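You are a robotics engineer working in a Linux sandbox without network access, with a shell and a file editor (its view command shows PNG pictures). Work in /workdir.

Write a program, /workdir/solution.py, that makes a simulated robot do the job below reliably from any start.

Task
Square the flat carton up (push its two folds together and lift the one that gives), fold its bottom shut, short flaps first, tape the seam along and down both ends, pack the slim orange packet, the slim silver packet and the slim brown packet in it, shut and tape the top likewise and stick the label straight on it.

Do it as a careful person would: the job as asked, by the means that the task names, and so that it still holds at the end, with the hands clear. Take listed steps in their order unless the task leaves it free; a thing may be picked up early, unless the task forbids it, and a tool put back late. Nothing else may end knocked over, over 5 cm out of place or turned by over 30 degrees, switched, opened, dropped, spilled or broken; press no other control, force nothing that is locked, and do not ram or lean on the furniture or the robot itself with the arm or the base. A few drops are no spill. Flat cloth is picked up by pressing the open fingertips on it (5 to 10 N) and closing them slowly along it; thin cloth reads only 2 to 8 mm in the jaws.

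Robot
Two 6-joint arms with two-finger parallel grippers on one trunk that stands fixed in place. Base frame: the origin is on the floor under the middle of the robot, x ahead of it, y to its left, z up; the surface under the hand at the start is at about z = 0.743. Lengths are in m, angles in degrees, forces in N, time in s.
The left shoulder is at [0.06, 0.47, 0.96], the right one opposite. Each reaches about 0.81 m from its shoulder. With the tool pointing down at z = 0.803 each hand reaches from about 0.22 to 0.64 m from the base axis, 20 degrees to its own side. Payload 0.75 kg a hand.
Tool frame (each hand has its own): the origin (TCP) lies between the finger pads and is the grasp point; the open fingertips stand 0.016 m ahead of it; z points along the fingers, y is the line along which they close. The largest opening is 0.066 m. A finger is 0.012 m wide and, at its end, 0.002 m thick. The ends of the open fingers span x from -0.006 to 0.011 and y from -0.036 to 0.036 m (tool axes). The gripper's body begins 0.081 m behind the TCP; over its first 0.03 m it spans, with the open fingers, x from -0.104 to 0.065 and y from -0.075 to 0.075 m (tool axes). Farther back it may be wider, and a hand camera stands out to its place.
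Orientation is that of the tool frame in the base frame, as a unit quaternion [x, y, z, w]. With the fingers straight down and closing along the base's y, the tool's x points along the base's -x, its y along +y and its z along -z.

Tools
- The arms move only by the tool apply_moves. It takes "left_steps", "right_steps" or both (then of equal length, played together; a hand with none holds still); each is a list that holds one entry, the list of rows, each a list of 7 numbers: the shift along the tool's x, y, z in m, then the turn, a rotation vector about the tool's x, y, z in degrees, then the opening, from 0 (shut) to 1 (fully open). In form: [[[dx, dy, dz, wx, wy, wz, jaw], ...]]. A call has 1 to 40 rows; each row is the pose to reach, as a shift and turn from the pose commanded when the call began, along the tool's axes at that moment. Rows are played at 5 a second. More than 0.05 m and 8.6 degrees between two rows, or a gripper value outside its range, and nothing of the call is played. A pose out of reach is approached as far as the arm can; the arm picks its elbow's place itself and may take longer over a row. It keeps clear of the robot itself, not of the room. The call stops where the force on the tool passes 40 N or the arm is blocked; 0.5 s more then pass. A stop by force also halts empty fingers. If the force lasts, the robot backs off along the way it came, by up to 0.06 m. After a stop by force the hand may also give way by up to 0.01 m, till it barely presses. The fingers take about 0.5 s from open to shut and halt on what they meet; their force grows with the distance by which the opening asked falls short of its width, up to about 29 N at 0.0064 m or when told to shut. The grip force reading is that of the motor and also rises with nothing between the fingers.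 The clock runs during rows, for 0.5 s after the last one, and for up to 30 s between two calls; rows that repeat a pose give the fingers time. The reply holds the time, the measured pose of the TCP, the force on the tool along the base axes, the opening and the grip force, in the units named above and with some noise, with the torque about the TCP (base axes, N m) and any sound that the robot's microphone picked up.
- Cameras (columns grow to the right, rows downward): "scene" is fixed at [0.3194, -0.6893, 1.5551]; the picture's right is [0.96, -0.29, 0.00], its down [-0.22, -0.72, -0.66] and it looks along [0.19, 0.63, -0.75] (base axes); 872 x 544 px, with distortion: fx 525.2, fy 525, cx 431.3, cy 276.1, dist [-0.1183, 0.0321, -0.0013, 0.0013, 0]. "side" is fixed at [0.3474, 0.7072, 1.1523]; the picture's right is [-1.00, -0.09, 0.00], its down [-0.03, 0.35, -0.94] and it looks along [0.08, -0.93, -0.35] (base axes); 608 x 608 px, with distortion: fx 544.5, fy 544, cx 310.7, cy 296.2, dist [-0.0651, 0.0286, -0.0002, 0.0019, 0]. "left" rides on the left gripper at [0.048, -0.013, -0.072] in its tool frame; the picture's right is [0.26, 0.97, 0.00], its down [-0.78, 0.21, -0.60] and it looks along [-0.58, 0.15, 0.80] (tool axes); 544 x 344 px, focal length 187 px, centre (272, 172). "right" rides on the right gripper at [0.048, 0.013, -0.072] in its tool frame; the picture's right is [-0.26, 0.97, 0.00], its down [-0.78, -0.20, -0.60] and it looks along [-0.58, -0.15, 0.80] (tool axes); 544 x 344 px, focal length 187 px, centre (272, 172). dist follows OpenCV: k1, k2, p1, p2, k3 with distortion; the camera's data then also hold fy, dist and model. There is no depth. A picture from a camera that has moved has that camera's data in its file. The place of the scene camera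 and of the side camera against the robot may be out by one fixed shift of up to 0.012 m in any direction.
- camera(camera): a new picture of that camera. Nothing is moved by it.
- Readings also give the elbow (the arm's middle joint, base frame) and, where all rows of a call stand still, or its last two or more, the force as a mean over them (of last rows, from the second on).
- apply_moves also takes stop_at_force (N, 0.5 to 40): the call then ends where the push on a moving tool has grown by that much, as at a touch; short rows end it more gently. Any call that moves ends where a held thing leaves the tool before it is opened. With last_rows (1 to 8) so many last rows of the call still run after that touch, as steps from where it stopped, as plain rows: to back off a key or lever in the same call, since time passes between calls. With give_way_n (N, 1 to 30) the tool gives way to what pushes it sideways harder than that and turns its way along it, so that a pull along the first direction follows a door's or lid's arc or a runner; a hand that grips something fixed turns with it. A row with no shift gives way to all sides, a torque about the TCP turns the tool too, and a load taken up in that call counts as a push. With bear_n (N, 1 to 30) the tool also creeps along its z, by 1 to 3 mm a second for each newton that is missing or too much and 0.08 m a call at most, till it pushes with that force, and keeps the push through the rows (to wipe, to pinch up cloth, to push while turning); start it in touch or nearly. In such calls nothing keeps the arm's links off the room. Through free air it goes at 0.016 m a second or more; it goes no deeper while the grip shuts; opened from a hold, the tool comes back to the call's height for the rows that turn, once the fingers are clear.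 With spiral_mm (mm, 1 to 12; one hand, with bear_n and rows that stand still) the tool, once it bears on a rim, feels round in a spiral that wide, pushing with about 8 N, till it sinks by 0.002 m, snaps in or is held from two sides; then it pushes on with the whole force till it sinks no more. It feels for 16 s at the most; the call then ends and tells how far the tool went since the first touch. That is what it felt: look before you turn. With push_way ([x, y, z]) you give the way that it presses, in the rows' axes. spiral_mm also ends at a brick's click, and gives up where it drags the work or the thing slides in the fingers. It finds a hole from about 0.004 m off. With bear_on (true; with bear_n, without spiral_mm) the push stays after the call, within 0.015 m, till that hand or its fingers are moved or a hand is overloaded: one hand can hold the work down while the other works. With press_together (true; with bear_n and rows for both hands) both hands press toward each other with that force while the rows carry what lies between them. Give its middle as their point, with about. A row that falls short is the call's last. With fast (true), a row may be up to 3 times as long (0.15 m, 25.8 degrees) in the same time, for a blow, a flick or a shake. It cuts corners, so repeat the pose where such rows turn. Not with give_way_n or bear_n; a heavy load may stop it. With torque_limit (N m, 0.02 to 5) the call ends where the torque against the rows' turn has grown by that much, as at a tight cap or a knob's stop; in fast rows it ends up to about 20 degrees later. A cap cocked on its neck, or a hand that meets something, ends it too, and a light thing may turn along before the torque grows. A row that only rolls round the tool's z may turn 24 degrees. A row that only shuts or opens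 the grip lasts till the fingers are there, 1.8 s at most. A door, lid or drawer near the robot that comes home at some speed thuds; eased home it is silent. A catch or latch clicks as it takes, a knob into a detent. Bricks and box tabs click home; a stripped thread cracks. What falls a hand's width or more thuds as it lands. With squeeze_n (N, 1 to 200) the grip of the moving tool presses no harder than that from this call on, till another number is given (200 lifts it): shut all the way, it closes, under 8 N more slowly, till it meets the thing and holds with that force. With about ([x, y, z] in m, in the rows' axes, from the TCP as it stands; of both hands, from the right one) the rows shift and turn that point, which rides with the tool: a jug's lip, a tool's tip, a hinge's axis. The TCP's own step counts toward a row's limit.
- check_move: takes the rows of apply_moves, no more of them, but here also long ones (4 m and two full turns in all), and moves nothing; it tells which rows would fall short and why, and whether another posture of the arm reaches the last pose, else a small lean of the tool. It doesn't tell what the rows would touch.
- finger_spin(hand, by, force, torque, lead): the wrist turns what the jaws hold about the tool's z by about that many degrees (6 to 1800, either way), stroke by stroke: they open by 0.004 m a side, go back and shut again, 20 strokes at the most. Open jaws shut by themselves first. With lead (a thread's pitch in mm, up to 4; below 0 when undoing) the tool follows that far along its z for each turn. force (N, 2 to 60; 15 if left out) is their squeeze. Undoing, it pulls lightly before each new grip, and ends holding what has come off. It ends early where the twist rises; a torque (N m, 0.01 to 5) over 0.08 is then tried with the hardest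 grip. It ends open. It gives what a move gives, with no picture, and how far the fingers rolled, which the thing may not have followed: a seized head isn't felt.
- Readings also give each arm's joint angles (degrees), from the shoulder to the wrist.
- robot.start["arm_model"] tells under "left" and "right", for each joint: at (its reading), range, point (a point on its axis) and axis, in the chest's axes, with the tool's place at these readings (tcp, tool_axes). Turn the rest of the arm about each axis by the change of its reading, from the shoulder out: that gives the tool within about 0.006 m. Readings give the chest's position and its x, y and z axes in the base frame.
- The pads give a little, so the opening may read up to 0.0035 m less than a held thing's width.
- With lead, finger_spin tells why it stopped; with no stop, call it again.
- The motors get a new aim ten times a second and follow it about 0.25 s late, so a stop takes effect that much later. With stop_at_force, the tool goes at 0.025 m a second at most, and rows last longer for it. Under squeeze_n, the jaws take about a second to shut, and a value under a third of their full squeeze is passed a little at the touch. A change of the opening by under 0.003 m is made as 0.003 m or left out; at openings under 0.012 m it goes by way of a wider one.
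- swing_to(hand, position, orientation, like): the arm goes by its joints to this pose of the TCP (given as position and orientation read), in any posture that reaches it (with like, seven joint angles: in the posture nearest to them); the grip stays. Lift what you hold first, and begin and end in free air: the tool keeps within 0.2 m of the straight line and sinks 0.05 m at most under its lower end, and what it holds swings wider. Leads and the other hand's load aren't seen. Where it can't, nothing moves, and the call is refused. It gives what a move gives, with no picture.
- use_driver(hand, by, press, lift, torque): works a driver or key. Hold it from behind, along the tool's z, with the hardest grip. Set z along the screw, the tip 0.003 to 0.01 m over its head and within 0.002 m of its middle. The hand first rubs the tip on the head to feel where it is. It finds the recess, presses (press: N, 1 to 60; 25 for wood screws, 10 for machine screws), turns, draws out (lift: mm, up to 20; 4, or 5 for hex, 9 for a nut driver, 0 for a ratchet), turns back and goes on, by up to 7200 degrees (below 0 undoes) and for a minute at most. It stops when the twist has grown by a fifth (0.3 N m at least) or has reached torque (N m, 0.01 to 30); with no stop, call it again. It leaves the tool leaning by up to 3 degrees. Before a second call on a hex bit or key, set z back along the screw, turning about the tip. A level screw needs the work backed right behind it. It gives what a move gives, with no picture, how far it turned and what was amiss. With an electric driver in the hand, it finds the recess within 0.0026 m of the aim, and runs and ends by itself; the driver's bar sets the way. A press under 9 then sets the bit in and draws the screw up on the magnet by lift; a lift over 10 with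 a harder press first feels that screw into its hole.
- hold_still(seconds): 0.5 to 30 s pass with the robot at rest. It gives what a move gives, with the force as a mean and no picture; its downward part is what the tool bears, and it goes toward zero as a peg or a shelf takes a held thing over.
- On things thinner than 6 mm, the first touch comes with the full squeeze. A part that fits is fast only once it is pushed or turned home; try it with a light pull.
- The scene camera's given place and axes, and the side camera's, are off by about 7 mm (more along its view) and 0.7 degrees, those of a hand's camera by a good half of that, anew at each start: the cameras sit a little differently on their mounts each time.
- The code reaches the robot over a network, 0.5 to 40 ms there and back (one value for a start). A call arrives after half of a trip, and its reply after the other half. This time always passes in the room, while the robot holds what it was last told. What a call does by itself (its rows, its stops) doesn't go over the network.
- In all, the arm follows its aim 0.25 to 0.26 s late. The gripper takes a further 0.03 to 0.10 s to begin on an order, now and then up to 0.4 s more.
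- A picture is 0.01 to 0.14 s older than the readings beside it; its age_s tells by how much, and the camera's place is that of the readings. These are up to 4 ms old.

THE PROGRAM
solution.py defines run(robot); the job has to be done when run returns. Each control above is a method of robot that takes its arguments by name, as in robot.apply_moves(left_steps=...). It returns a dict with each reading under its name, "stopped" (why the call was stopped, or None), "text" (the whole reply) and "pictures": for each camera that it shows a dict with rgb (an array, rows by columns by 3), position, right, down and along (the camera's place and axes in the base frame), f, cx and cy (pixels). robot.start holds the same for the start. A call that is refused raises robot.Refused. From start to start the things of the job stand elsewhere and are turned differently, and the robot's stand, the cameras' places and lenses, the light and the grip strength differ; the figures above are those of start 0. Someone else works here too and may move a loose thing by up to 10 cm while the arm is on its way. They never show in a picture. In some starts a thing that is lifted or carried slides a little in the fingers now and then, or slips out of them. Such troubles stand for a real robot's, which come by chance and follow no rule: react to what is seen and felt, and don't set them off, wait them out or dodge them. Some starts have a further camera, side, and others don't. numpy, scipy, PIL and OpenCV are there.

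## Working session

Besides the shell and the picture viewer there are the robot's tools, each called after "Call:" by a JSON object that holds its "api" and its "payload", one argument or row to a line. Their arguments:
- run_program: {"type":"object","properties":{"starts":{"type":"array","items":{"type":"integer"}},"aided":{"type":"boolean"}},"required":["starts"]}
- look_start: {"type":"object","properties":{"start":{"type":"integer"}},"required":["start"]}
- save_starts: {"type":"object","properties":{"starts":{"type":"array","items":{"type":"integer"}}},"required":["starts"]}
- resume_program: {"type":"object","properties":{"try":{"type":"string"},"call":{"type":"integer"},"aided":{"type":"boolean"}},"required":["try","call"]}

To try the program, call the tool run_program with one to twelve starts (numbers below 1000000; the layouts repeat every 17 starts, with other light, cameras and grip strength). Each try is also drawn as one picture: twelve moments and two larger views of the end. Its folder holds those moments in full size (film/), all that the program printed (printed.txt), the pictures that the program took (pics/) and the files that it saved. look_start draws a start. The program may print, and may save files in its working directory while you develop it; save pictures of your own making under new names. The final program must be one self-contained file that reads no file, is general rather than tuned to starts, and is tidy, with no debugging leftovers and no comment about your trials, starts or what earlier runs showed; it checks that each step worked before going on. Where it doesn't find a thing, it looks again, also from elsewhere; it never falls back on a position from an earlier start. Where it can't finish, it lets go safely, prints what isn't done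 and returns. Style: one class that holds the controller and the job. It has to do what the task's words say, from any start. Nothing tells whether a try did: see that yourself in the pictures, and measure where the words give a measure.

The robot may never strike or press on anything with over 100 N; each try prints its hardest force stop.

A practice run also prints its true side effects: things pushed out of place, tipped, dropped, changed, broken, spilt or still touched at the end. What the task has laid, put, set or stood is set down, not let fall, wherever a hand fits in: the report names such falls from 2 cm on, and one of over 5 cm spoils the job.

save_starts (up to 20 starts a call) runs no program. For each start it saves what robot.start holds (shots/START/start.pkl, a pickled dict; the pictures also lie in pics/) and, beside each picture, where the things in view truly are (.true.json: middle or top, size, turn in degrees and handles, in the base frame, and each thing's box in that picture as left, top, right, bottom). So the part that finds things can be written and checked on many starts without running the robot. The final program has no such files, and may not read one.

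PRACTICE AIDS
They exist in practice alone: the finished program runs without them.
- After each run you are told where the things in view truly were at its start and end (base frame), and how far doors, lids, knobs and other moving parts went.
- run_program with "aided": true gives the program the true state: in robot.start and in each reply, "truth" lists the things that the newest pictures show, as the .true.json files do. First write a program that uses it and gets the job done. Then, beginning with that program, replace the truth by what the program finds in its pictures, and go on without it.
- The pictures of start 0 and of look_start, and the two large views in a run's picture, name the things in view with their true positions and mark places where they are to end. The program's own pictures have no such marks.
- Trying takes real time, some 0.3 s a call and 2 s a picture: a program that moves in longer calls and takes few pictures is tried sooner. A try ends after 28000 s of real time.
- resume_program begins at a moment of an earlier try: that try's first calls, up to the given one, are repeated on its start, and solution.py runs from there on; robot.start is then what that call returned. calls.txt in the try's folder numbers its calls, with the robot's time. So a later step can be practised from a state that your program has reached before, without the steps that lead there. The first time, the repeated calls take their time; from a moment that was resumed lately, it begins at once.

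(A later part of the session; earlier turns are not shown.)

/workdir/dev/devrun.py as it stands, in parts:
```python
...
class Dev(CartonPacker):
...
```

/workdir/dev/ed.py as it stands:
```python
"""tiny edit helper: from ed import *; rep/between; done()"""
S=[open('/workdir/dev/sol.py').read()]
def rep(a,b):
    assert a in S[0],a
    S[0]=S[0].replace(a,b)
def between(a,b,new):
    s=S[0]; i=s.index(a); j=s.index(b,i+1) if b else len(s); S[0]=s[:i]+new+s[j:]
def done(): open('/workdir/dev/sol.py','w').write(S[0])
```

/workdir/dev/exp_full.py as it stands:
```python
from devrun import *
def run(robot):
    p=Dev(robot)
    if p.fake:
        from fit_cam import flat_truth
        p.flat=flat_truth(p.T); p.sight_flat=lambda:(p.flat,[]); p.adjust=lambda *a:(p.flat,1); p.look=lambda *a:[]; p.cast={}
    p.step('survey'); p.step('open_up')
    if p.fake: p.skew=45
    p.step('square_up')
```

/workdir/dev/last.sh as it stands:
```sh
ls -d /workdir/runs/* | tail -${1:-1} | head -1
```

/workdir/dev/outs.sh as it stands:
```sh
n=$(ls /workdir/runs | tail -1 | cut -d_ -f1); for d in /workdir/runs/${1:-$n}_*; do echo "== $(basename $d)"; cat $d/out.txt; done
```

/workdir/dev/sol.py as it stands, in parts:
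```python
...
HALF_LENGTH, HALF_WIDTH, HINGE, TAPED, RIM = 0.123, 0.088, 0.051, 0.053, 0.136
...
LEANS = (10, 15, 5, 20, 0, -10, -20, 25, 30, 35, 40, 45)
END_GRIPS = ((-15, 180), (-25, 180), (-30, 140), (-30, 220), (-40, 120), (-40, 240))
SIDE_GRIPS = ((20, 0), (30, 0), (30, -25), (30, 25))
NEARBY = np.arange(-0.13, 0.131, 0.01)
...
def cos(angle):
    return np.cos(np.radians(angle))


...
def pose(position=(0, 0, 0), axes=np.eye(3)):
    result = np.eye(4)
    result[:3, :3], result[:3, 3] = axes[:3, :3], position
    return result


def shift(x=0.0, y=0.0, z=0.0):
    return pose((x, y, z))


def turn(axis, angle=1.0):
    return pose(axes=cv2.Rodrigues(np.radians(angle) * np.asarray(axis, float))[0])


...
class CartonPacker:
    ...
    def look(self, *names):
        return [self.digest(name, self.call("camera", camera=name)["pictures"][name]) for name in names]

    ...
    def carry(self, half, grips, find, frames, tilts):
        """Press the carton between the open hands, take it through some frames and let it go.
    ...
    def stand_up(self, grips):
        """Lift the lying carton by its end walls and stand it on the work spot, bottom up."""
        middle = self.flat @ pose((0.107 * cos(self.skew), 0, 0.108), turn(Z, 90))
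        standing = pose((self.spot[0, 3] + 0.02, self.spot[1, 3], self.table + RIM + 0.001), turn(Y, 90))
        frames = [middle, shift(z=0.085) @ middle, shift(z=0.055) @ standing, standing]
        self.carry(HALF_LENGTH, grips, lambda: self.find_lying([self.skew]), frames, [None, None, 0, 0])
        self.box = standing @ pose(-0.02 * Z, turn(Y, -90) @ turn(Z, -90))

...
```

Call:
{"api": "run_program", "payload": {
  "starts": [2,3,12],
  "aided": true
}}

```text
start 2: the program ran to its end; ended at 200 s after 113 calls; force stops 0; side effects: none; picture: runs/040_start2/film.png
truly, at the start (base frame, m): flat carton middle [0.384, -0.075, 0.736], turned -68.0 degrees; slim orange packet middle [0.34, 0.137, 0.746], turned -22.0 degrees; flat carton inside top [0.343, -0.092, 0.823], turned -68.0 degrees; slim silver packet middle [0.35, 0.3, 0.746], turned 84.0 degrees; slim brown packet middle [0.492, 0.184, 0.746], turned 74.0 degrees; label middle [0.63, 0.228, 0.809], turned -118.0 degrees; flat carton left bottom flap middle [0.288, -0.077, 0.743], turned to 0.0 degrees (shut 90.0, open 0.0); flat carton left wall middle [0.371, -0.043, 0.743], turned to 2.0 degrees (shut 90.0, open 0.0); flat carton front bottom flap middle [0.298, -0.111, 0.736], turned to 0.0 degrees (shut 90.0, open 0.0); flat carton left top flap middle [0.454, -0.009, 0.743], turned to 0.0 degrees (shut 90.0, open 0.0); flat carton front top flap middle [0.471, -0.04, 0.736], turned to 0.0 degrees (shut 90.0, open 0.0); flat carton back bottom flap middle [0.362, -0.268, 0.746], turned to 0.0 degrees (shut 90.0, open 0.0); flat carton back wall middle [0.449, -0.233, 0.746], turned to 178.0 degrees (shut 90.0, open 0.0); flat carton right bottom flap middle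 [0.379, -0.299, 0.739], turned to -0.0 degrees (shut 90.0, open 0.0); flat carton right wall middle [0.462, -0.265, 0.739], turned to 2.0 degrees (shut 90.0, open 0.0); flat carton back top flap middle [0.536, -0.197, 0.746], turned to 0.0 degrees (shut 90.0, open 0.0)
truly, at the end (base frame, m): flat carton middle [0.406, -0.114, 0.736], turned -65.0 degrees; slim orange packet middle [0.34, 0.137, 0.746], turned -22.0 degrees; flat carton inside top [0.365, -0.133, 0.823], turned -65.0 degrees; slim silver packet middle [0.35, 0.3, 0.746], turned 84.0 degrees; slim brown packet middle [0.492, 0.184, 0.746], turned 74.0 degrees; label middle [0.63, 0.228, 0.809], turned -118.0 degrees; flat carton left wall middle [0.357, -0.008, 0.823], turned to 86.4 degrees (shut 90.0, open 0.0); flat carton right wall middle [0.459, -0.229, 0.823], turned to 86.4 degrees (shut 90.0, open 0.0); flat carton left top flap middle [0.438, 0.03, 0.823], turned to -0.0 degrees (shut 90.0, open 0.0); flat carton right bottom flap middle [0.378, -0.267, 0.823], turned to -0.1 degrees (shut 90.0, open 0.0); flat carton right top flap middle [0.541, -0.191, 0.823], turned to 0.0 degrees (shut 90.0, open 0.0); flat carton left bottom flap middle [0.275, -0.046, 0.823], turned to 0.0 degrees (shut 90.0, open 0.0); flat carton back wall middle [0.41, -0.124, 0.909], turned to 93.6 degrees (shut 90.0, open 0.0); flat carton back top flap middle [0.495, -0.084, 0.909], turned to 0.0 degrees (shut 90.0, open 0.0); flat carton back bottom flap middle [0.325, -0.163, 0.909], turned to 0.0 degrees (shut 90.0, open 0.0); red tape gun middle [0.521, -0.495, 0.763], turned 13.0 degrees
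truly, parts that move: flat carton left bottom flap turns from 90 (shut) to 0 (open) degrees: 0 at the start, 0 to 0 on the way, 0 at the end; flat carton left wall turns from 90 (shut) to 0 (open) degrees: 2 at the start, 2 to 135 on the way, 86.4 at the end; flat carton front bottom flap turns from 90 (shut) to 0 (open) degrees: 0 at the start, 0 to 1.3 on the way, 1.2 at the end; flat carton left top flap turns from 90 (shut) to 0 (open) degrees: 0 at the start, 0 to 0 on the way, -0 at the end; flat carton front top flap turns from 90 (shut) to 0 (open) degrees: 0 at the start, 0 to 0.5 on the way, 0.5 at the end; flat carton back bottom flap turns from 90 (shut) to 0 (open) degrees: 0 at the start, 0 to 0 on the way, 0 at the end; flat carton back wall turns from 90 (shut) to 0 (open) degrees: 178 at the start, 45 to 178 on the way, 93.6 at the end; flat carton right bottom flap turns from 90 (shut) to 0 (open) degrees: -0 at the start, -0.1 to -0 on the way, -0.1 at the end
, in require
    raise RuntimeError(trouble)
RuntimeError: the carton was moved

start 3: the program ran to its end; ended at 235 s after 129 calls; force stops 0; side effects: none; picture: runs/040_start3/film.png
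truly, at the start (base frame, m): flat carton middle [0.499, -0.101, 0.746], turned -105.0 degrees; slim orange packet middle [0.356, 0.145, 0.756], turned -88.0 degrees; flat carton inside top [0.456, -0.089, 0.833], turned -105.0 degrees; slim silver packet middle [0.44, 0.206, 0.756], turned -87.0 degrees; slim brown packet middle [0.55, 0.158, 0.756], turned -91.0 degrees; label middle [0.641, 0.147, 0.82], turned -94.0 degrees; flat carton front bottom flap middle [0.408, -0.076, 0.746], turned to 0.0 degrees (shut 90.0, open 0.0); flat carton left bottom flap middle [0.421, -0.043, 0.753], turned to 0.0 degrees (shut 90.0, open 0.0); flat carton back bottom flap middle [0.364, -0.24, 0.756], turned to 0.0 degrees (shut 90.0, open 0.0); flat carton left wall middle [0.508, -0.067, 0.753], turned to 2.0 degrees (shut 90.0, open 0.0); flat carton right bottom flap middle [0.358, -0.275, 0.749], turned to -0.0 degrees (shut 90.0, open 0.0); flat carton back wall middle [0.454, -0.264, 0.756], turned to 178.0 degrees (shut 90.0, open 0.0); finger loop middle [0.172, 0.724, 0.771], turned 3.0 degrees; flat carton right wall middle [0.445, -0.299, 0.749], turned to 2.0 degrees (shut 90.0, open 0.0); flat carton left top flap middle [0.595, -0.09, 0.753], turned to 0.0 degrees (shut 90.0, open 0.0); flat carton front top flap middle [0.589, -0.125, 0.746], turned to 0.0 degrees (shut 90.0, open 0.0)
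truly, at the end (base frame, m): flat carton middle [0.495, 0.005, 0.746], turned -109.0 degrees; slim orange packet middle [0.352, 0.183, 0.756], turned -77.0 degrees; flat carton inside top [0.453, 0.02, 0.833], turned -109.0 degrees; slim silver packet middle [0.446, 0.229, 0.756], turned -88.0 degrees; slim brown packet middle [0.56, 0.189, 0.756], turned -94.0 degrees; label middle [0.642, 0.149, 0.82], turned -95.0 degrees; flat carton left bottom flap middle [0.429, 0.089, 0.806], turned to 1.0 degrees (shut 90.0, open 0.0); flat carton back bottom flap middle [0.365, -0.083, 0.864], turned to 0.1 degrees (shut 90.0, open 0.0); flat carton left wall middle [0.514, 0.061, 0.807], turned to 42.2 degrees (shut 90.0, open 0.0); flat carton right wall middle [0.435, -0.169, 0.804], turned to 42.2 degrees (shut 90.0, open 0.0); flat carton back wall middle [0.454, -0.114, 0.865], turned to 137.8 degrees (shut 90.0, open 0.0); flat carton front bottom flap middle [0.406, 0.036, 0.747], turned to 0.5 degrees (shut 90.0, open 0.0); flat carton right bottom flap middle [0.35, -0.14, 0.804], turned to -0.0 degrees (shut 90.0, open 0.0); flat carton right top flap middle [0.52, -0.198, 0.804], turned to -0.0 degrees (shut 90.0, open 0.0); flat carton back top flap middle [0.543, -0.144, 0.864], turned to 0.2 degrees (shut 90.0, open 0.0); flat carton left top flap middle [0.599, 0.031, 0.806], turned to 1.6 degrees (shut 90.0, open 0.0)
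truly, parts that move: flat carton front bottom flap turns from 90 (shut) to 0 (open) degrees: 0 at the start, 0 to 1.2 on the way, 0.5 at the end; flat carton left bottom flap turns from 90 (shut) to 0 (open) degrees: 0 at the start, 0 to 1.1 on the way, 1 at the end; flat carton back bottom flap turns from 90 (shut) to 0 (open) degrees: 0 at the start, 0 to 0.1 on the way, 0.1 at the end; flat carton left wall turns from 90 (shut) to 0 (open) degrees: 2 at the start, 2 to 135 on the way, 42.2 at the end; flat carton right bottom flap turns from 90 (shut) to 0 (open) degrees: -0 at the start, -0 to -0 on the way, -0 at the end; flat carton back wall turns from 90 (shut) to 0 (open) degrees: 178 at the start, 45 to 178 on the way, 137.8 at the end; flat carton right wall turns from 90 (shut) to 0 (open) degrees: 2 at the start, 2 to 135 on the way, 42.2 at the end; flat carton left top flap turns from 90 (shut) to 0 (open) degrees: 0 at the start, 0 to 1.8 on the way, 1.6 at the end
in require
    raise RuntimeError(trouble)
RuntimeError: the box isn't in sight

start 12: the program ran to its end; ended at 235 s after 127 calls; force stops 0; side effects: none; picture: runs/040_start12/film.png
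truly, at the start (base frame, m): flat carton middle [0.34, 0.001, 0.746], turned -61.0 degrees; slim orange packet middle [0.266, 0.249, 0.756], turned -81.0 degrees; flat carton inside top [0.301, -0.021, 0.833], turned -61.0 degrees; slim silver packet middle [0.345, 0.26, 0.756], turned -82.0 degrees; slim brown packet middle [0.44, 0.254, 0.756], turned -92.0 degrees; label middle [0.539, 0.266, 0.819], turned -93.0 degrees; flat carton left bottom flap middle [0.244, -0.012, 0.753], turned to 0.0 degrees (shut 90.0, open 0.0); flat carton left wall middle [0.323, 0.032, 0.753], turned to 2.0 degrees (shut 90.0, open 0.0); flat carton front bottom flap middle [0.258, -0.045, 0.746], turned to 0.0 degrees (shut 90.0, open 0.0); flat carton left top flap middle [0.401, 0.076, 0.753], turned to 0.0 degrees (shut 90.0, open 0.0); flat carton front top flap middle [0.422, 0.047, 0.746], turned to 0.0 degrees (shut 90.0, open 0.0); flat carton back bottom flap middle [0.341, -0.193, 0.756], turned to 0.0 degrees (shut 90.0, open 0.0); flat carton back wall middle [0.423, -0.147, 0.756], turned to 178.0 degrees (shut 90.0, open 0.0); label feeder middle [0.565, 0.265, 0.782], turned -93.0 degrees; flat carton right bottom flap middle [0.361, -0.222, 0.749], turned to -0.0 degrees (shut 90.0, open 0.0); flat carton right wall middle [0.44, -0.178, 0.749], turned to 2.0 degrees (shut 90.0, open 0.0)
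truly, at the end (base frame, m): flat carton middle [0.408, -0.084, 0.746], turned -69.0 degrees; slim orange packet middle [0.266, 0.249, 0.756], turned -81.0 degrees; flat carton inside top [0.367, -0.1, 0.833], turned -69.0 degrees; slim silver packet middle [0.345, 0.26, 0.756], turned -82.0 degrees; slim brown packet middle [0.44, 0.254, 0.756], turned -92.0 degrees; label middle [0.539, 0.266, 0.819], turned -93.0 degrees; flat carton left wall middle [0.365, 0.03, 0.833], turned to 90.0 degrees (shut 90.0, open 0.0); flat carton right bottom flap middle [0.368, -0.23, 0.833], turned to -0.0 degrees (shut 90.0, open 0.0); flat carton left top flap middle [0.449, 0.062, 0.833], turned to 0.0 degrees (shut 90.0, open 0.0); flat carton back bottom flap middle [0.321, -0.117, 0.92], turned to -0.9 degrees (shut 90.0, open 0.0); flat carton back wall middle [0.408, -0.084, 0.92], turned to 90.0 degrees (shut 90.0, open 0.0); flat carton back top flap middle [0.496, -0.05, 0.92], turned to 0.1 degrees (shut 90.0, open 0.0); flat carton left bottom flap middle [0.281, -0.003, 0.833], turned to 1.3 degrees (shut 90.0, open 0.0); flat carton right wall middle [0.452, -0.198, 0.833], turned to 90.0 degrees (shut 90.0, open 0.0); flat carton right top flap middle [0.536, -0.166, 0.833], turned to -0.0 degrees (shut 90.0, open 0.0); label feeder middle [0.565, 0.265, 0.782], turned -93.0 degrees
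truly, parts that move: flat carton left bottom flap turns from 90 (shut) to 0 (open) degrees: 0 at the start, 0 to 4.8 on the way, 1.3 at the end; flat carton left wall turns from 90 (shut) to 0 (open) degrees: 2 at the start, 2 to 135 on the way, 90 at the end; flat carton front bottom flap turns from 90 (shut) to 0 (open) degrees: 0 at the start, 0 to 1.2 on the way, 1 at the end; flat carton left top flap turns from 90 (shut) to 0 (open) degrees: 0 at the start, 0 to 0 on the way, 0 at the end; flat carton front top flap turns from 90 (shut) to 0 (open) degrees: 0 at the start, 0 to 0.8 on the way, 0.8 at the end; flat carton back bottom flap turns from 90 (shut) to 0 (open) degrees: 0 at the start, -1.3 to 0 on the way, -0.9 at the end; flat carton back wall turns from 90 (shut) to 0 (open) degrees: 178 at the start, 45 to 178 on the way, 90 at the end; flat carton right bottom flap turns from 90 (shut) to 0 (open) degrees: -0 at the start, -0 to -0 on the way, -0 at the end
in require
    raise RuntimeError(trouble)
RuntimeError: the box isn't in sight
```

```bash
cd /workdir/dev; sh outs.sh | grep -v "lying\|adjust" | cut -c1-150
```

```text
== 040_start12
CK 69  t 119.6 c 0.340,0.001,0.746 y-61 t0 w2 b0,-0,0,0 t0,-0,0,0
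  > open_up [-20, 10] room 0.7 1.0
CK 91  t 160.8 c 0.343,-0.003,0.746 y-61 t0 w25 b1,-0,0,0 t0,-0,0,0
  > square_up [-20, 10] room 0.9 1.0
CK 110  t 207.3 c 0.381,-0.045,0.746 y-68 t0 w91 b1,-0,1,-1 t0,-0,0,0
  > stand_up [(-40, 240), (-15, 180)] room 0.9 1.0
Traceback (most recent call last):
  File "/workdir/dev/sol.py", line 744, in find_box
    self.require(score > 0.2, "the box isn't in sight")
    ~~~~~~~~~~~~^^^^^^^^^^^^^^^^^^^^^^^^^^^^^^^^^^^^^^^
  File "/workdir/dev/sol.py", line 360, in require
    raise RuntimeError(trouble)
RuntimeError: the box isn't in sight

== 040_start2
CK 70  t 109.9 c 0.384,-0.075,0.736 y-68 t0 w2 b0,-0,0,0 t0,-0,0,0
  > open_up [-10, 10] room 1.0 1.0
CK 90  t 148.5 c 0.387,-0.078,0.736 y-68 t0 w26 b0,-0,0,0 t0,-0,0,0
  > square_up [-10, 10] room 1.0 1.0
CK 109  t 195.4 c 0.406,-0.114,0.736 y-65 t0 w86 b0,-0,1,0 t-0,0,0,0
  > stand_up [(-40, 240), (-15, 180)] room 1.0 1.0
Traceback (most recent call last):
  File "/workdir/dev/sol.py", line 771, in carry
    self.require(find() < 0.008, "the carton was moved")
    ~~~~~~~~~~~~^^^^^^^^^^^^^^^^^^^^^^^^^^^^^^^^^^^^^^^^
  File "/workdir/dev/sol.py", line 360, in require
    raise RuntimeError(trouble)
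RuntimeError: the carton was moved

== 040_start3
CK 71  t 126.8 c 0.499,-0.101,0.746 y-105 t0 w2 b0,-0,0,0 t0,-0,0,0
  > open_up [10, 10] room 1.0 1.0
CK 93  t 166.2 c 0.501,-0.100,0.746 y-105 t0 w26 b0,-0,0,0 t0,-0,0,0
  > square_up [10, 10] room 1.0 1.0
CK 112  t 211.0 c 0.490,-0.146,0.746 y-104 t0 w88 b-0,-0,1,0 t0,-0,0,0
  > stand_up [(-25, 180), (-15, 180)] room 1.0 1.0
Traceback (most recent call last):
  File "/workdir/dev/sol.py", line 744, in find_box
    self.require(score > 0.2, "the box isn't in sight")
    ~~~~~~~~~~~~^^^^^^^^^^^^^^^^^^^^^^^^^^^^^^^^^^^^^^^
  File "/workdir/dev/sol.py", line 360, in require
    raise RuntimeError(trouble)
RuntimeError: the box isn't in sight
```

```bash
cd /workdir/runs; for r in 3 12; do grep lying 040_start$r/out.txt | tail -2; grep "carry" 040_start$r/log.txt | cut -c1-115; done; grep lying 040_start2/out.txt | tail -2; grep -v "^{" 018_start10/out.txt | cut -c1-130 | head -16
```

```text
  lying 112 err 3,11,1 2.1 skew 86 score 0.66
  lying 116 err 5,19,1 1.8 skew 83 score 0.68
113 carry:770 travel | l e -1,-1,1 F -6,3,-1 w66 | r e 0,-0,-0 F -3,-0,-0 w66 | c 0.490,-0.146,0.746 y-104 t0 w88 b
117 carry:772 move | l e 1,2,2 F -5,4,1 w66 | r e -0,0,1 F -2,-0,1 w66 | c 0.490,-0.146,0.746 y-104 t0 w88 b-0,-0,1
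118 carry:773 move | l e 1,2,1 F -6,5,2 w66 | r e 1,-3,0 F -4,-3,3 w66 | c 0.489,-0.145,0.746 y-103 t0 w88 b-0,-0,1
119 carry:776 move | l e 2,2,1 F -2,12,2 w66 | r e 2,-3,-0 F -4,-8,2 w66 | c 0.490,-0.145,0.746 y-103 t0 w88 b-0,-0
120 carry:776 move | l e -21,-18,-2 F -0,-0,-2 w66 | r e -3,9,-0 F 0,-1,-2 w66 | c 0.493,-0.111,0.746 y-104 t0 w77 
121 carry:776 move | l e -10,-10,1 F 3,-2,-2 w66 | r e -2,9,3 F 1,-2,3 w66 | c 0.484,-0.028,0.746 y-111 t0 w58 b0,-
122 carry:776 move | l e -11,-12,3 F -2,2,2 w66 | r e 0,-6,8 F -14,-18,17 w62 | c 0.495,0.006,0.747 y-109 t0 w35 b1
123 carry:777 press | l e -2,-4,3 F -2,1,2 w66 | r e 1,-8,6 F -10,-11,9 w64 | c 0.495,0.006,0.747 y-109 t0 w33 b1,-
124 carry:778 move | l e 0,1,-1 F 3,-1,-2 w66 | r e 1,0,0 F 2,0,-0 w66 | c 0.495,0.006,0.746 y-109 t0 w38 b1,-0,0,0
  lying 110 err 2,3,0 0.0 skew 89 score 0.69
  lying 114 err 1,-3,0 1.5 skew 92 score 0.59
111 carry:770 travel | l e -1,2,-0 F -0,0,-0 w66 | r e -1,0,0 F -4,-1,1 w66 | c 0.381,-0.045,0.746 y-68 t0 w91 b1,-
115 carry:772 move | l e 3,2,-0 F -1,1,2 w66 | r e -1,2,2 F -0,-0,2 w66 | c 0.381,-0.045,0.746 y-68 t0 w91 b1,-0,1,
116 carry:773 move | l e 0,3,-3 F -4,5,1 w66 | r e 2,-4,-1 F 5,-3,-2 w66 | c 0.382,-0.045,0.746 y-68 t0 w90 b1,-0,1
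117 carry:776 move | l e 2,3,-2 F -6,12,2 w66 | r e 4,-5,-1 F 6,-9,-1 w66 | c 0.383,-0.044,0.746 y-69 t0 w89 b1,-0,
118 carry:776 move | l e 3,-2,2 F -0,2,-2 w66 | r e -6,5,0 F 0,-2,-1 w66 | c 0.378,-0.039,0.789 y-70 t21 w67 b1,-0,
119 carry:776 move | l e -10,-9,2 F -2,3,1 w66 | r e -6,9,0 F 3,-1,-2 w66 | c 0.407,-0.075,0.790 y-71 t21 w61 b1,-0
120 carry:776 move | l e -8,-19,52 F -6,5,26 w64 | r e 11,-12,6 F -2,-12,3 w66 | c 0.414,-0.081,0.766 y-68 t9 w69 b
121 carry:777 press | l e -8,-19,52 F -6,1,26 w64 | r e 11,-12,4 F 0,-7,2 w66 | c 0.415,-0.081,0.765 y-68 t9 w69 b1
122 carry:778 move | l e -10,-24,57 F -3,-6,27 w64 | r e -1,1,-1 F 2,-0,-0 w66 | c 0.413,-0.082,0.748 y-69 t2 w86 b
  lying 109 err 4,3,1 -0.6 skew 83 score 0.66
  lying 113 err 6,-5,1 0.0 skew 86 score 0.59
67  l p 0.396,0.113,0.963 e 1,0,-1 r -0.2,-0.2,0.2 F -3,2,-0 w 66.0 q 32,12,114,81,43,-111
67  r p 0.439,-0.296,0.962 e 1,0,-1 r -0.3,0.2,0.3 F 1,1,1 w 66.0 q -2,19,103,65,82,-117
69  l p 0.405,0.047,0.860 e 3,2,1 r -0.1,-0.4,0.5 F -3,5,3 w 66.0 q 37,39,109,121,57,-152
69  r p 0.431,-0.232,0.859 e 0,-2,0 r 0.1,-0.3,0.2 F -1,-3,1 w 66.0 q 4,40,106,88,83,-142
c [0.416, -0.086, 0.746] yaw -84.0 tilt 0 wall 86/86 bottom -0,0,1,0 top 0,0,1,0
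70  l p 0.406,0.047,0.860 e 4,1,1 r -0.2,-0.3,0.9 F -4,11,2 w 66.0 q 37,39,109,121,57,-152
70  r p 0.432,-0.232,0.859 e 1,-2,-0 r 0.1,-0.3,-0.0 F -2,-9,1 w 66.0 q 4,40,106,88,83,-142
c [0.417, -0.085, 0.746] yaw -84.0 tilt 0 wall 86/86 bottom -0,0,1,0 top 0,0,1,0
72  l p 0.404,0.047,0.943 e 2,0,-3 r 0.4,-0.4,0.5 F 2,5,-3 w 66.0 q 36,32,111,124,65,-149
72  r p 0.431,-0.232,0.945 e -0,-1,-1 r 0.0,0.2,0.2 F 4,-8,-3 w 66.0 q 4,33,107,94,93,-136
c [0.415, -0.091, 0.834] yaw -84.0 tilt 1 wall 89/89 bottom -0,0,1,0 top 0,0,1,0
73  l p 0.453,0.059,0.921 e 0,0,-2 r -0.1,-0.6,0.6 F -4,7,1 w 66.0 q 29,41,97,111,70,-51
73  r p 0.454,-0.220,0.923 e 1,-1,0 r 0.2,-0.3,-0.0 F -3,-8,2 w 66.0 q 5,37,106,100,89,-50
c [0.342, -0.081, 0.923] yaw -90.0 tilt 90 wall 90/90 bottom -0,0,1,0 top 0,0,1,0
75  l p 0.455,0.060,0.880 e 2,1,-2 r 0.2,-0.4,0.9 F -3,9,1 w 66.0 q 29,47,96,112,71,-55
75  r p 0.453,-0.220,0.883 e 0,-1,1 r 0.3,-0.2,0.2 F -3,-7,3 w 66.0 q 5,43,105,100,90,-54
```

```bash
cd /workdir/dev; cp exp.py exp_full.py; cat > exp.py <<'E'
from devrun import *
def run(robot):
    p=Dev(robot,state=('040_start3',112))
    middle=p.flat@pose((0.107*cos(p.skew),0,0.108),turn(Z,90))
    for g in({'left':(-25,180),'right':(-15,180)},{'left':(-12,180),'right':(-12,180)}):
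        zs=(0,.005,.01,.02,.03,.04,0)
        try: p.carry(HALF_LENGTH,g,lambda:0,[shift(z=z)@middle for z in zs],[None]*len(zs))
        except RuntimeError as e: print(e)
        p.look('scene','left')
E
```

```text
(no output)
```

Call:
{"api": "resume_program", "payload": {
  "try": "040_start3",
  "call": 112,
  "aided": true
}}

```text
start 3: the program ran to its end; ended at 241 s after 28 calls; force stops 0; side effects: none; picture: runs/041_start3/film.png
truly, at the start (base frame, m): flat carton middle [0.499, -0.101, 0.746], turned -105.0 degrees; slim orange packet middle [0.356, 0.145, 0.756], turned -88.0 degrees; flat carton inside top [0.456, -0.089, 0.833], turned -105.0 degrees; slim silver packet middle [0.44, 0.206, 0.756], turned -87.0 degrees; slim brown packet middle [0.55, 0.158, 0.756], turned -91.0 degrees; label middle [0.641, 0.147, 0.82], turned -94.0 degrees; flat carton front bottom flap middle [0.408, -0.076, 0.746], turned to 0.0 degrees (shut 90.0, open 0.0); flat carton left bottom flap middle [0.421, -0.043, 0.753], turned to 0.0 degrees (shut 90.0, open 0.0); flat carton back bottom flap middle [0.364, -0.24, 0.756], turned to 0.0 degrees (shut 90.0, open 0.0); flat carton left wall middle [0.508, -0.067, 0.753], turned to 2.0 degrees (shut 90.0, open 0.0); flat carton right bottom flap middle [0.358, -0.275, 0.749], turned to -0.0 degrees (shut 90.0, open 0.0); flat carton back wall middle [0.454, -0.264, 0.756], turned to 178.0 degrees (shut 90.0, open 0.0); finger loop middle [0.172, 0.724, 0.771], turned 3.0 degrees; flat carton right wall middle [0.445, -0.299, 0.749], turned to 2.0 degrees (shut 90.0, open 0.0); flat carton left top flap middle [0.595, -0.09, 0.753], turned to 0.0 degrees (shut 90.0, open 0.0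); flat carton front top flap middle [0.589, -0.125, 0.746], turned to 0.0 degrees (shut 90.0, open 0.0)
truly, at the end (base frame, m): flat carton middle [0.511, -0.032, 0.746], turned -103.0 degrees; slim orange packet middle [0.356, 0.145, 0.756], turned -88.0 degrees; flat carton inside top [0.467, -0.022, 0.833], turned -103.0 degrees; slim silver packet middle [0.44, 0.206, 0.756], turned -87.0 degrees; slim brown packet middle [0.55, 0.158, 0.756], turned -91.0 degrees; label middle [0.641, 0.147, 0.82], turned -94.0 degrees; flat carton left wall middle [0.524, 0.026, 0.809], turned to 43.7 degrees (shut 90.0, open 0.0); flat carton left top flap middle [0.612, 0.006, 0.809], turned to 0.0 degrees (shut 90.0, open 0.0); flat carton left bottom flap middle [0.436, 0.046, 0.808], turned to 0.0 degrees (shut 90.0, open 0.0); flat carton right wall middle [0.47, -0.211, 0.806], turned to 43.7 degrees (shut 90.0, open 0.0); flat carton right top flap middle [0.558, -0.231, 0.806], turned to -0.0 degrees (shut 90.0, open 0.0); flat carton right bottom flap middle [0.382, -0.19, 0.806], turned to -0.0 degrees (shut 90.0, open 0.0); flat carton front top flap middle [0.602, -0.053, 0.747], turned to 0.4 degrees (shut 90.0, open 0.0); flat carton front bottom flap middle [0.419, -0.012, 0.747], turned to 1.1 degrees (shut 90.0, open 0.0); flat carton back wall middle [0.483, -0.152, 0.868], turned to 136.3 degrees (shut 90.0, open 0.0); flat carton back top flap middle [0.575, -0.173, 0.868], turned to 0.0 degrees (shut 90.0, open 0.0)
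truly, parts that move: flat carton front bottom flap turns from 90 (shut) to 0 (open) degrees: 0 at the start, 0 to 1.2 on the way, 1.1 at the end; flat carton left bottom flap turns from 90 (shut) to 0 (open) degrees: 0 at the start, 0 to 0 on the way, 0 at the end; flat carton back bottom flap turns from 90 (shut) to 0 (open) degrees: 0 at the start, 0 to 0 on the way, 0 at the end; flat carton left wall turns from 90 (shut) to 0 (open) degrees: 2 at the start, 2 to 135 on the way, 43.7 at the end; flat carton right bottom flap turns from 90 (shut) to 0 (open) degrees: -0 at the start, -0 to -0 on the way, -0 at the end; flat carton back wall turns from 90 (shut) to 0 (open) degrees: 178 at the start, 45 to 178 on the way, 136.3 at the end; flat carton right wall turns from 90 (shut) to 0 (open) degrees: 2 at the start, 2 to 135 on the way, 43.7 at the end; flat carton left top flap turns from 90 (shut) to 0 (open) degrees: 0 at the start, 0 to 0 on the way, 0 at the end
```

```bash
cd /workdir/dev; sh outs.sh | cut -c1-150;  grep "carry" $(sh last.sh)/log.txt | cut -c1-113
```

```text
== 041_start3
113 carry:770 travel | l e -2,-1,2 F -6,3,1 w66 | r e 0,-1,-1 F -2,0,1 w66 | c 0.490,-0.146,0.746 y-104 t0 w88 b-
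114 carry:772 move | l e -0,2,1 F -5,3,1 w66 | r e -0,0,1 F -3,-0,1 w66 | c 0.490,-0.146,0.746 y-104 t0 w88 b-0,-
115 carry:773 move | l e 3,2,1 F -6,6,1 w66 | r e 1,-3,0 F -2,-3,1 w66 | c 0.489,-0.145,0.746 y-103 t0 w88 b-0,-0
116 carry:776 move | l e 3,2,-0 F 1,8,1 w66 | r e 2,-3,0 F -5,-7,3 w66 | c 0.490,-0.145,0.746 y-103 t0 w88 b-0,-0
117 carry:776 move | l e 3,2,-1 F 5,4,-2 w66 | r e 1,-2,-2 F -0,-6,-3 w66 | c 0.490,-0.145,0.748 y-103 t1 w87 b-0
118 carry:776 move | l e 2,1,1 F 7,2,-1 w66 | r e 1,-2,-2 F 0,-7,-2 w66 | c 0.489,-0.140,0.751 y-103 t2 w84 b-0,-
119 carry:776 move | l e -6,-7,1 F 4,1,-2 w66 | r e -0,3,-1 F 2,-5,-3 w66 | c 0.497,-0.100,0.761 y-103 t7 w58 b-0
120 carry:776 move | l e -6,-7,0 F 6,-2,-3 w66 | r e -2,4,-0 F 2,-4,-2 w66 | c 0.498,-0.101,0.770 y-103 t8 w58 b-
121 carry:776 move | l e -6,-7,1 F 7,-1,-3 w66 | r e -2,4,-1 F 1,-4,-2 w66 | c 0.498,-0.100,0.780 y-103 t7 w58 b-
122 carry:776 move | l e -17,-16,5 F -4,4,2 w66 | r e -2,7,-1 F -2,-2,0 w66 | c 0.499,-0.059,0.762 y-102 t7 w37 b
123 carry:777 press | l e -2,-2,2 F -3,3,2 w66 | r e 0,1,-1 F -2,0,-0 w66 | c 0.515,-0.042,0.753 y-102 t3 w39 b0,
124 carry:778 move | l e 1,-0,-2 F 6,-4,-3 w66 | r e 0,1,0 F 2,0,-2 w66 | c 0.516,-0.034,0.746 y-103 t0 w46 b0,-0
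127 carry:770 travel | l e 2,1,-3 F 5,-3,-1 w66 | r e 3,-0,2 F 2,0,-2 w66 | c 0.516,-0.034,0.746 y-103 t0 w47 b0,
128 carry:772 move | l e -1,-1,5 F -5,2,2 w66 | r e 1,-1,-1 F -2,0,1 w66 | c 0.516,-0.034,0.746 y-103 t0 w46 b0,-
129 carry:773 move | l e 5,3,5 F -6,6,3 w66 | r e 0,-2,-1 F -3,-1,0 w66 | c 0.516,-0.044,0.749 y-101 t1 w44 b0,-0
130 carry:776 move | l e -11,-14,6 F -5,5,3 w66 | r e -2,7,-1 F -3,-1,1 w66 | c 0.499,-0.061,0.761 y-103 t7 w38 b
131 carry:776 move | l e -12,-13,1 F 8,-4,-2 w66 | r e -2,7,-1 F 2,-0,-4 w66 | c 0.498,-0.060,0.763 y-104 t8 w38 
132 carry:776 move | l e -13,-13,-0 F 6,-2,-2 w66 | r e -3,7,-1 F 3,-1,-2 w66 | c 0.496,-0.062,0.764 y-104 t8 w38
133 carry:776 move | l e -14,-13,-0 F 5,-1,-2 w66 | r e -3,8,0 F 2,-0,-3 w66 | c 0.493,-0.074,0.767 y-104 t10 w43
134 carry:776 move | l e -14,-13,-3 F 5,-2,-2 w66 | r e -4,8,-1 F 2,-1,-3 w66 | c 0.492,-0.082,0.770 y-104 t11 w4
135 carry:776 move | l e -14,-13,-2 F 6,-2,-2 w66 | r e -4,8,-0 F 2,-1,-3 w66 | c 0.491,-0.088,0.773 y-104 t12 w5
136 carry:776 move | l e -14,-17,7 F 3,-0,2 w66 | r e -3,8,1 F -2,-1,1 w66 | c 0.498,-0.058,0.763 y-101 t8 w36 b0
137 carry:777 press | l e -1,-3,3 F 1,-1,1 w66 | r e -0,2,-1 F -1,0,1 w66 | c 0.511,-0.044,0.754 y-101 t4 w39 b0,
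138 carry:778 move | l e 0,2,-2 F 6,-4,-2 w66 | r e -0,-1,1 F 3,1,-3 w66 | c 0.511,-0.032,0.746 y-103 t0 w44 b0,-
```

```bash
cd /workdir/dev; cat > exp.py <<'E'
from devrun import *
def run(robot):
    p=Dev(robot,state=('040_start3',112))
    for l,r in(((-10,90),(0,90)),((-25,90),(0,90)),((-10,90),(25,90)),((-10,90),(-25,90)),((0,180),(0,180))):
        t=p.T['flat carton']; p.flat=pose(np.add(t['centre'],p.offset)-.0017*Z,turn(Z,t['yaw']))
        middle=p.flat@pose((0.004,0,0.115),turn(Z,90))
        zs=(0,.01,.04,.04,0)
        try: p.carry(HALF_LENGTH,dict(left=l,right=r),lambda:0,[shift(z=z)@middle for z in zs],[None]*len(zs))
        except RuntimeError as e: print(e)
E
python3 dry.py; cat /tmp/dry/out.txt
```

```text
3 | ok | 63; 
carry l wrist-label 770 - 3:3
carry l rail-label 770 - 3:-9
carry l dummy-packet 770 - 3:0
carry l dummy-label 770 - 3:-8
carry r dummy-gun 770 - 3:-12
carry l dummy-feeder 770 - 3:-12
the left hand can't get there
```

Call:
{"api": "resume_program", "payload": {
  "try": "040_start3",
  "call": 112,
  "aided": true
}}

```text
start 3: the program ran to its end; ended at 275 s after 41 calls; force stops 0; side effects: none; picture: runs/042_start3/film.png
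truly, at the start (base frame, m): flat carton middle [0.499, -0.101, 0.746], turned -105.0 degrees; slim orange packet middle [0.356, 0.145, 0.756], turned -88.0 degrees; flat carton inside top [0.456, -0.089, 0.833], turned -105.0 degrees; slim silver packet middle [0.44, 0.206, 0.756], turned -87.0 degrees; slim brown packet middle [0.55, 0.158, 0.756], turned -91.0 degrees; label middle [0.641, 0.147, 0.82], turned -94.0 degrees; flat carton front bottom flap middle [0.408, -0.076, 0.746], turned to 0.0 degrees (shut 90.0, open 0.0); flat carton left bottom flap middle [0.421, -0.043, 0.753], turned to 0.0 degrees (shut 90.0, open 0.0); flat carton back bottom flap middle [0.364, -0.24, 0.756], turned to 0.0 degrees (shut 90.0, open 0.0); flat carton left wall middle [0.508, -0.067, 0.753], turned to 2.0 degrees (shut 90.0, open 0.0); flat carton right bottom flap middle [0.358, -0.275, 0.749], turned to -0.0 degrees (shut 90.0, open 0.0); flat carton back wall middle [0.454, -0.264, 0.756], turned to 178.0 degrees (shut 90.0, open 0.0); finger loop middle [0.172, 0.724, 0.771], turned 3.0 degrees; flat carton right wall middle [0.445, -0.299, 0.749], turned to 2.0 degrees (shut 90.0, open 0.0); flat carton left top flap middle [0.595, -0.09, 0.753], turned to 0.0 degrees (shut 90.0, open 0.0); flat carton front top flap middle [0.589, -0.125, 0.746], turned to 0.0 degrees (shut 90.0, open 0.0)
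truly, at the end (base frame, m): flat carton middle [0.495, -0.155, 0.746], turned -105.0 degrees; slim orange packet middle [0.356, 0.145, 0.756], turned -88.0 degrees; slim silver packet middle [0.44, 0.206, 0.756], turned -87.0 degrees; slim brown packet middle [0.562, 0.156, 0.756], turned -89.0 degrees; label middle [0.648, 0.134, 0.82], turned -86.0 degrees; flat carton left wall middle [0.526, -0.037, 0.833], turned to 90.3 degrees (shut 90.0, open 0.0); flat carton right wall middle [0.463, -0.273, 0.833], turned to 90.3 degrees (shut 90.0, open 0.0); flat carton left bottom flap middle [0.439, -0.014, 0.833], turned to -0.0 degrees (shut 90.0, open 0.0); flat carton right bottom flap middle [0.377, -0.249, 0.833], turned to -0.0 degrees (shut 90.0, open 0.0); flat carton left top flap middle [0.613, -0.06, 0.833], turned to 0.0 degrees (shut 90.0, open 0.0); flat carton right top flap middle [0.55, -0.296, 0.833], turned to -0.0 degrees (shut 90.0, open 0.0); flat carton back wall middle [0.495, -0.154, 0.92], turned to 89.7 degrees (shut 90.0, open 0.0); flat carton back bottom flap middle [0.404, -0.13, 0.92], turned to 0.0 degrees (shut 90.0, open 0.0); flat carton back top flap middle [0.586, -0.178, 0.92], turned to 0.0 degrees (shut 90.0, open 0.0); label feeder middle [0.674, 0.136, 0.782], turned -86.0 degrees; red tape gun middle [0.568, -0.507, 0.774], turned -4.0 degrees
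truly, parts that move: flat carton front bottom flap turns from 90 (shut) to 0 (open) degrees: 0 at the start, 0 to 1.2 on the way, 1.2 at the end; flat carton left bottom flap turns from 90 (shut) to 0 (open) degrees: 0 at the start, 0 to 0 on the way, -0 at the end; flat carton back bottom flap turns from 90 (shut) to 0 (open) degrees: 0 at the start, 0 to 0 on the way, 0 at the end; flat carton left wall turns from 90 (shut) to 0 (open) degrees: 2 at the start, 2 to 90.3 on the way, 90.3 at the end; flat carton right bottom flap turns from 90 (shut) to 0 (open) degrees: -0 at the start, -0 to -0 on the way, -0 at the end; flat carton back wall turns from 90 (shut) to 0 (open) degrees: 178 at the start, 89.7 to 178 on the way, 89.7 at the end; flat carton right wall turns from 90 (shut) to 0 (open) degrees: 2 at the start, 2 to 90.3 on the way, 90.3 at the end; flat carton left top flap turns from 90 (shut) to 0 (open) degrees: 0 at the start, 0 to 0 on the way, 0 at the end
```

```bash
cd /workdir/dev; sh outs.sh | cut -c1-150;  grep "carry:776" $(sh last.sh)/log.txt | sed 's/carry:776 move//; s/w66//g; s/ b.*//'
```

```text
== 042_start3
the left hand can't get there
116  | l e 2,0,1 F -1,8,1  | r e 2,-1,1 F -4,-6,2  | c 0.491,-0.149,0.747 y-104 t0 w90
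117  | l e 1,1,-6 F 8,5,-3  | r e 2,-1,-0 F 0,-7,-4  | c 0.491,-0.149,0.753 y-104 t1 w89
118  | l e 0,2,-5 F 6,3,-3  | r e 0,-1,-1 F 1,-7,-3  | c 0.490,-0.148,0.783 y-104 t1 w89
119  | l e 0,2,-5 F 7,3,-4  | r e 0,-1,-1 F 1,-7,-3  | c 0.490,-0.148,0.783 y-104 t1 w89
120  | l e 2,1,2 F -3,10,3  | r e 0,-0,1 F -4,-7,2  | c 0.491,-0.149,0.747 y-104 t1 w90
126  | l e 4,2,3 F -2,10,2  | r e 3,-1,1 F -4,-7,2  | c 0.492,-0.151,0.747 y-104 t0 w90
127  | l e 2,2,-4 F 5,4,-4  | r e 2,-1,1 F 1,-6,-3  | c 0.492,-0.151,0.754 y-104 t1 w88
128  | l e 3,2,-4 F 5,4,-3  | r e 1,-1,1 F 0,-5,-3  | c 0.491,-0.151,0.783 y-105 t1 w88
129  | l e 3,2,-4 F 5,3,-4  | r e 1,-1,1 F 1,-6,-2  | c 0.491,-0.151,0.783 y-105 t1 w88
130  | l e 3,2,2 F -2,9,2  | r e 2,-1,1 F -4,-9,3  | c 0.492,-0.151,0.746 y-104 t0 w90
136  | l e 4,3,3 F -2,8,1  | r e 1,-0,-0 F -3,-6,2  | c 0.495,-0.152,0.746 y-105 t0 w90
137  | l e 0,3,-5 F 7,4,-4  | r e 0,-1,0 F 2,-4,-4  | c 0.492,-0.151,0.753 y-104 t2 w88
138  | l e 1,3,-5 F 6,3,-4  | r e -0,-1,1 F 2,-6,-3  | c 0.493,-0.151,0.783 y-104 t2 w88
139  | l e 1,3,-5 F 7,3,-3  | r e -0,-1,1 F 2,-5,-3  | c 0.493,-0.151,0.783 y-104 t2 w88
140  | l e 2,2,2 F -2,10,2  | r e 0,-1,0 F -4,-7,1  | c 0.494,-0.153,0.747 y-105 t0 w90
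146  | l e 3,1,1 F 0,7,0  | r e 2,-2,-1 F -2,-7,-0  | c 0.495,-0.155,0.747 y-105 t0 w90
147  | l e 0,2,-5 F 8,3,-4  | r e 2,-2,-0 F 0,-6,-4  | c 0.494,-0.154,0.753 y-104 t2 w88
148  | l e 1,2,-5 F 8,4,-4  | r e 1,-2,1 F -0,-6,-3  | c 0.494,-0.154,0.784 y-105 t2 w88
149  | l e 1,2,-5 F 7,3,-4  | r e 1,-2,1 F 1,-6,-2  | c 0.493,-0.154,0.784 y-105 t2 w88
150  | l e 3,1,1 F -4,9,2  | r e 2,-3,-1 F -4,-6,1  | c 0.495,-0.156,0.747 y-105 t0 w90
```

```bash
cd /workdir/dev; python3 - <<'E'
from ed import *
between("END_GRIPS =","SIDE_GRIPS","END_GRIPS = tuple((tilt, spin) for spin in (90, 125, 55) for tilt in (0, -12, 12, -25, 25, 38))\n")
rep("(0.107 * cos(self.skew), 0, 0.108)","(0.114 * cos(self.skew), 0, 0.115)")
rep("self.spot[0, 3] + 0.02,","self.spot[0, 3] + 0.027,")
rep("standing @ pose(-0.02 * Z,","standing @ pose(-0.027 * Z,")
rep("shift(z=0.085) @ middle","shift(z=0.08) @ middle")
rep('find() < 0.008','find() < 0.018')
done()
E
cp exp_full.py exp.py; ROOM=2 OMP_NUM_THREADS=1 python3 dry.py | sed 's/| open_up.*stand_up//; s/| place_box.*//'
```

```text
0 | the work is out of reach['perform:374', 'require:360'] | 179  [[-12.4, -12.4, -99, -12.3, -99, -99, -12.6, -12.5, -99, -12.3, -99, -99, -12.6, -12.6, -12.6, -12.6, -99, -99], [-12.4, -12.4, -12.4, -12.3, -12.4, -12.4, -12.4, -12.4, -12.4, -12.3, -12.4, -12.4, -12.5, -12.5, -12.5, -12.5, -12.5, -12.5]]
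1 | the work is out of reach['perform:374', 'require:360'] | 179  [[-12.3, -12.3, -12.4, -12.4, -12.4, -12.4, -12.3, -12.3, -12.3, -12.1, -12.4, -12.4, -12.5, -12.5, -12.5, -12.5, -12.5, -12.5], [-12.4, -12.4, -99, -12.4, -99, -99, -0.6, -12.5, -99, -12.4, -99, -99, -12.5, -12.5, -12.5, -12.5, -99, -99]]
2 | the work is out of reach['perform:374', 'require:360'] | 175  [[-12.3, -12.4, -12.3, -12.3, -12.4, -12.4, -12.3, -12.6, -12.3, -12.2, -12.3, -12.4, -12.5, -12.6, -12.5, -12.5, -12.5, -12.5], [-12.4, -12.4, -12.4, -12.4, -12.5, -99, -12.4, -12.4, -12.4, -12.4, -12.5, -6.6, -0.5, -0.5, -0.5, -0.5, -0.5, -0.5]]
3 | the work is out of reach['perform:374', 'require:360'] | 189  [[-12.5, -12.4, -99, -12.4, -99, -99, -3.3, -0.3, -99, -12.5, -99, -99, -12.6, -12.6, -99, -12.6, -99, -99], [-12.4, -12.3, -12.4, -12.3, -12.4, -12.4, -12.3, -12.3, -12.4, -12.3, -12.4, -12.4, -12.5, -12.5, -12.5, -12.5, -12.5, -12.5]]
4 | the work is out of reach['perform:374', 'require:360'] | 185  [[-12.3, -12.3, -12.3, -12.3, -12.4, -12.4, -12.3, -12.2, -12.3, -12.3, -12.3, -12.4, -12.6, -12.6, -12.6, -12.6, -12.6, -12.6], [-12.4, -12.4, -99, -12.4, -99, -99, -0.3, -12.5, -99, -12.5, -99, -99, -12.5, -12.5, -99, -12.5, -99, -99]]
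5 | the work is out of reach['perform:374', 'require:360'] | 180  [[-12.4, -12.3, -12.4, -12.3, -12.4, -99, -12.4, -12.3, -12.4, -12.2, -12.4, -99, -12.6, -12.6, -12.6, -12.6, -12.6, -12.6], [-12.4, -12.4, -12.4, -12.4, -12.4, -12.4, -12.4, -12.4, -12.4, -12.4, -12.4, -12.4, -12.5, -12.5, -12.5, -12.5, -12.5, -12.5]]
6 | the work is out of reach['perform:374', 'require:360'] | 167  [[-12.4, -12.3, -12.4, -12.3, -12.5, -99, -12.4, -12.3, -12.4, -12.3, -12.5, -99, -12.5, -12.5, -12.5, -12.5, -12.5, -99], [-12.4, -12.4, -12.4, -12.3, -12.4, -12.4, -12.4, -12.4, -12.4, -12.3, -12.4, -12.4, -0.5, -0.5, -0.5, -0.5, -0.5, -0.5]]
7 | the work is out of reach['perform:374', 'require:360'] | 175  [[-12.4, -12.4, -12.4, -12.3, -12.4, -99, -12.4, -12.4, -12.4, -12.3, -12.4, -99, -12.5, -12.5, -12.5, -12.5, -12.5, -12.5], [-12.3, -12.3, -12.4, -12.3, -12.4, -12.4, -12.3, -12.3, -12.3, -12.3, -12.4, -12.4, -0.3, -0.3, -0.3, -0.3, -0.3, -0.3]]
8 | the work is out of reach['perform:374', 'require:360'] | 174  [[-12.4, -12.4, -12.4, -12.3, -12.5, -99, -12.4, -12.4, -12.4, -12.3, -5.3, -99, -12.6, -12.6, -12.6, -12.6, -12.6, -99], [-12.4, -12.4, -12.4, -12.3, -12.4, -12.4, -12.4, -12.4, -12.4, -12.3, -12.4, -12.4, -12.5, -12.5, -12.5, -12.5, -12.5, -12.5]]
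9 | the work is out of reach['perform:374', 'require:360'] | 172  [[-12.3, -12.3, -12.4, -12.6, -12.4, -12.4, -12.3, -12.3, -12.3, -12.2, -12.4, -12.4, -12.6, -12.6, -12.6, -12.6, -12.6, -12.6], [-12.4, -12.4, -12.4, -12.4, -12.4, -12.5, -12.4, -12.4, -12.4, -12.4, -12.4, -12.6, -12.5, -12.5, -12.5, -12.5, -12.5, -12.5]]
10 | the work is out of reach['perform:374', 'require:360'] | 176  [[-12.3, -12.3, -12.4, -12.3, -12.4, -12.4, -12.3, -12.3, -12.4, -12.3, -12.4, -12.4, -12.6, -12.6, -12.6, -12.6, -12.6, -12.6], [-12.4, -12.4, -12.4, -12.3, -12.4, -12.4, -12.4, -12.4, -12.4, -12.3, -12.4, -12.4, -12.5, -12.5, -12.5, -12.5, -12.5, -12.5]]
11 | the work is out of reach['perform:374', 'require:360'] | 172  [[-12.3, -12.3, -12.4, -12.3, -12.4, -12.4, -12.3, -12.3, -12.4, -12.2, -12.4, -12.4, -12.5, -12.5, -12.5, -12.5, -12.5, -12.5], [-12.3, -12.3, -12.4, -12.3, -12.4, -12.4, -12.4, -12.3, -12.4, -12.3, -12.4, -12.4, -0.3, -0.3, -0.3, -0.3, -0.3, -0.3]]
12 | the work is out of reach['perform:374', 'require:360'] | 177  [[-12.3, -12.4, -12.3, -12.2, -12.3, -12.3, -12.3, -12.3, -12.3, -12.1, -12.3, -12.3, -12.5, -12.5, -12.5, -12.5, -12.5, -12.5], [-12.4, -12.4, -12.4, -12.4, -12.5, -99, -12.4, -12.4, -12.5, -12.4, -2.6, -99, -0.5, -0.5, -0.5, -0.5, -0.5, -0.5]]
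13 | the work is out of reach['perform:374', 'require:360'] | 184  [[-12.3, -12.3, -12.4, -12.6, -12.4, -12.4, -12.3, -12.3, -12.4, -12.2, -12.4, -12.4, -12.6, -12.6, -12.6, -12.6, -12.6, -12.6], [-12.4, -12.4, -12.4, -12.4, -99, -99, -12.4, -12.4, -12.6, -12.4, -99, -99, -12.5, -12.5, -12.5, -12.5, -12.5, -99]]
14 | the work is out of reach['perform:374', 'require:360'] | 137 | open_up [5, 45] room 0.8 0.5 | square_up [[0.4, -0.0, 0.6, -0.1, -0.0, -1.2, -2.6, 0.4, 0.1, 0.1, 0.1, 0.1], [-99, -99, -99, -99, -99, -99, -99, -99, -99, -99, -99, -99]]
15 | the work is out of reach['perform:374', 'require:360'] | 167  [[-12.4, -12.3, -12.4, -12.3, -12.4, -12.5, -12.4, -12.3, -12.4, -12.3, -12.4, -12.5, -12.5, -12.5, -12.5, -12.5, -12.5, -12.5], [-12.4, -12.4, -12.4, -12.3, -12.4, -12.4, -12.4, -12.4, -12.4, -12.3, -12.4, -12.4, -12.5, -12.5, -12.5, -12.5, -12.5, -12.5]]
16 | the work is out of reach['perform:374', 'require:360'] | 185  [[-12.4, -12.4, -12.5, -12.3, -99, -99, -12.6, -12.4, -4.8, -12.3, -99, -99, -12.6, -12.6, -12.6, -12.6, -99, -99], [-12.4, -12.4, -12.4, -12.3, -12.4, -12.4, -12.4, -12.4, -12.4, -12.3, -12.4, -12.4, -12.5, -12.5, -12.5, -12.5, -12.5, -12.5]]

open_up l finger-packet 683 - 7:1
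square_up l finger-packet 719 - 7:1
```

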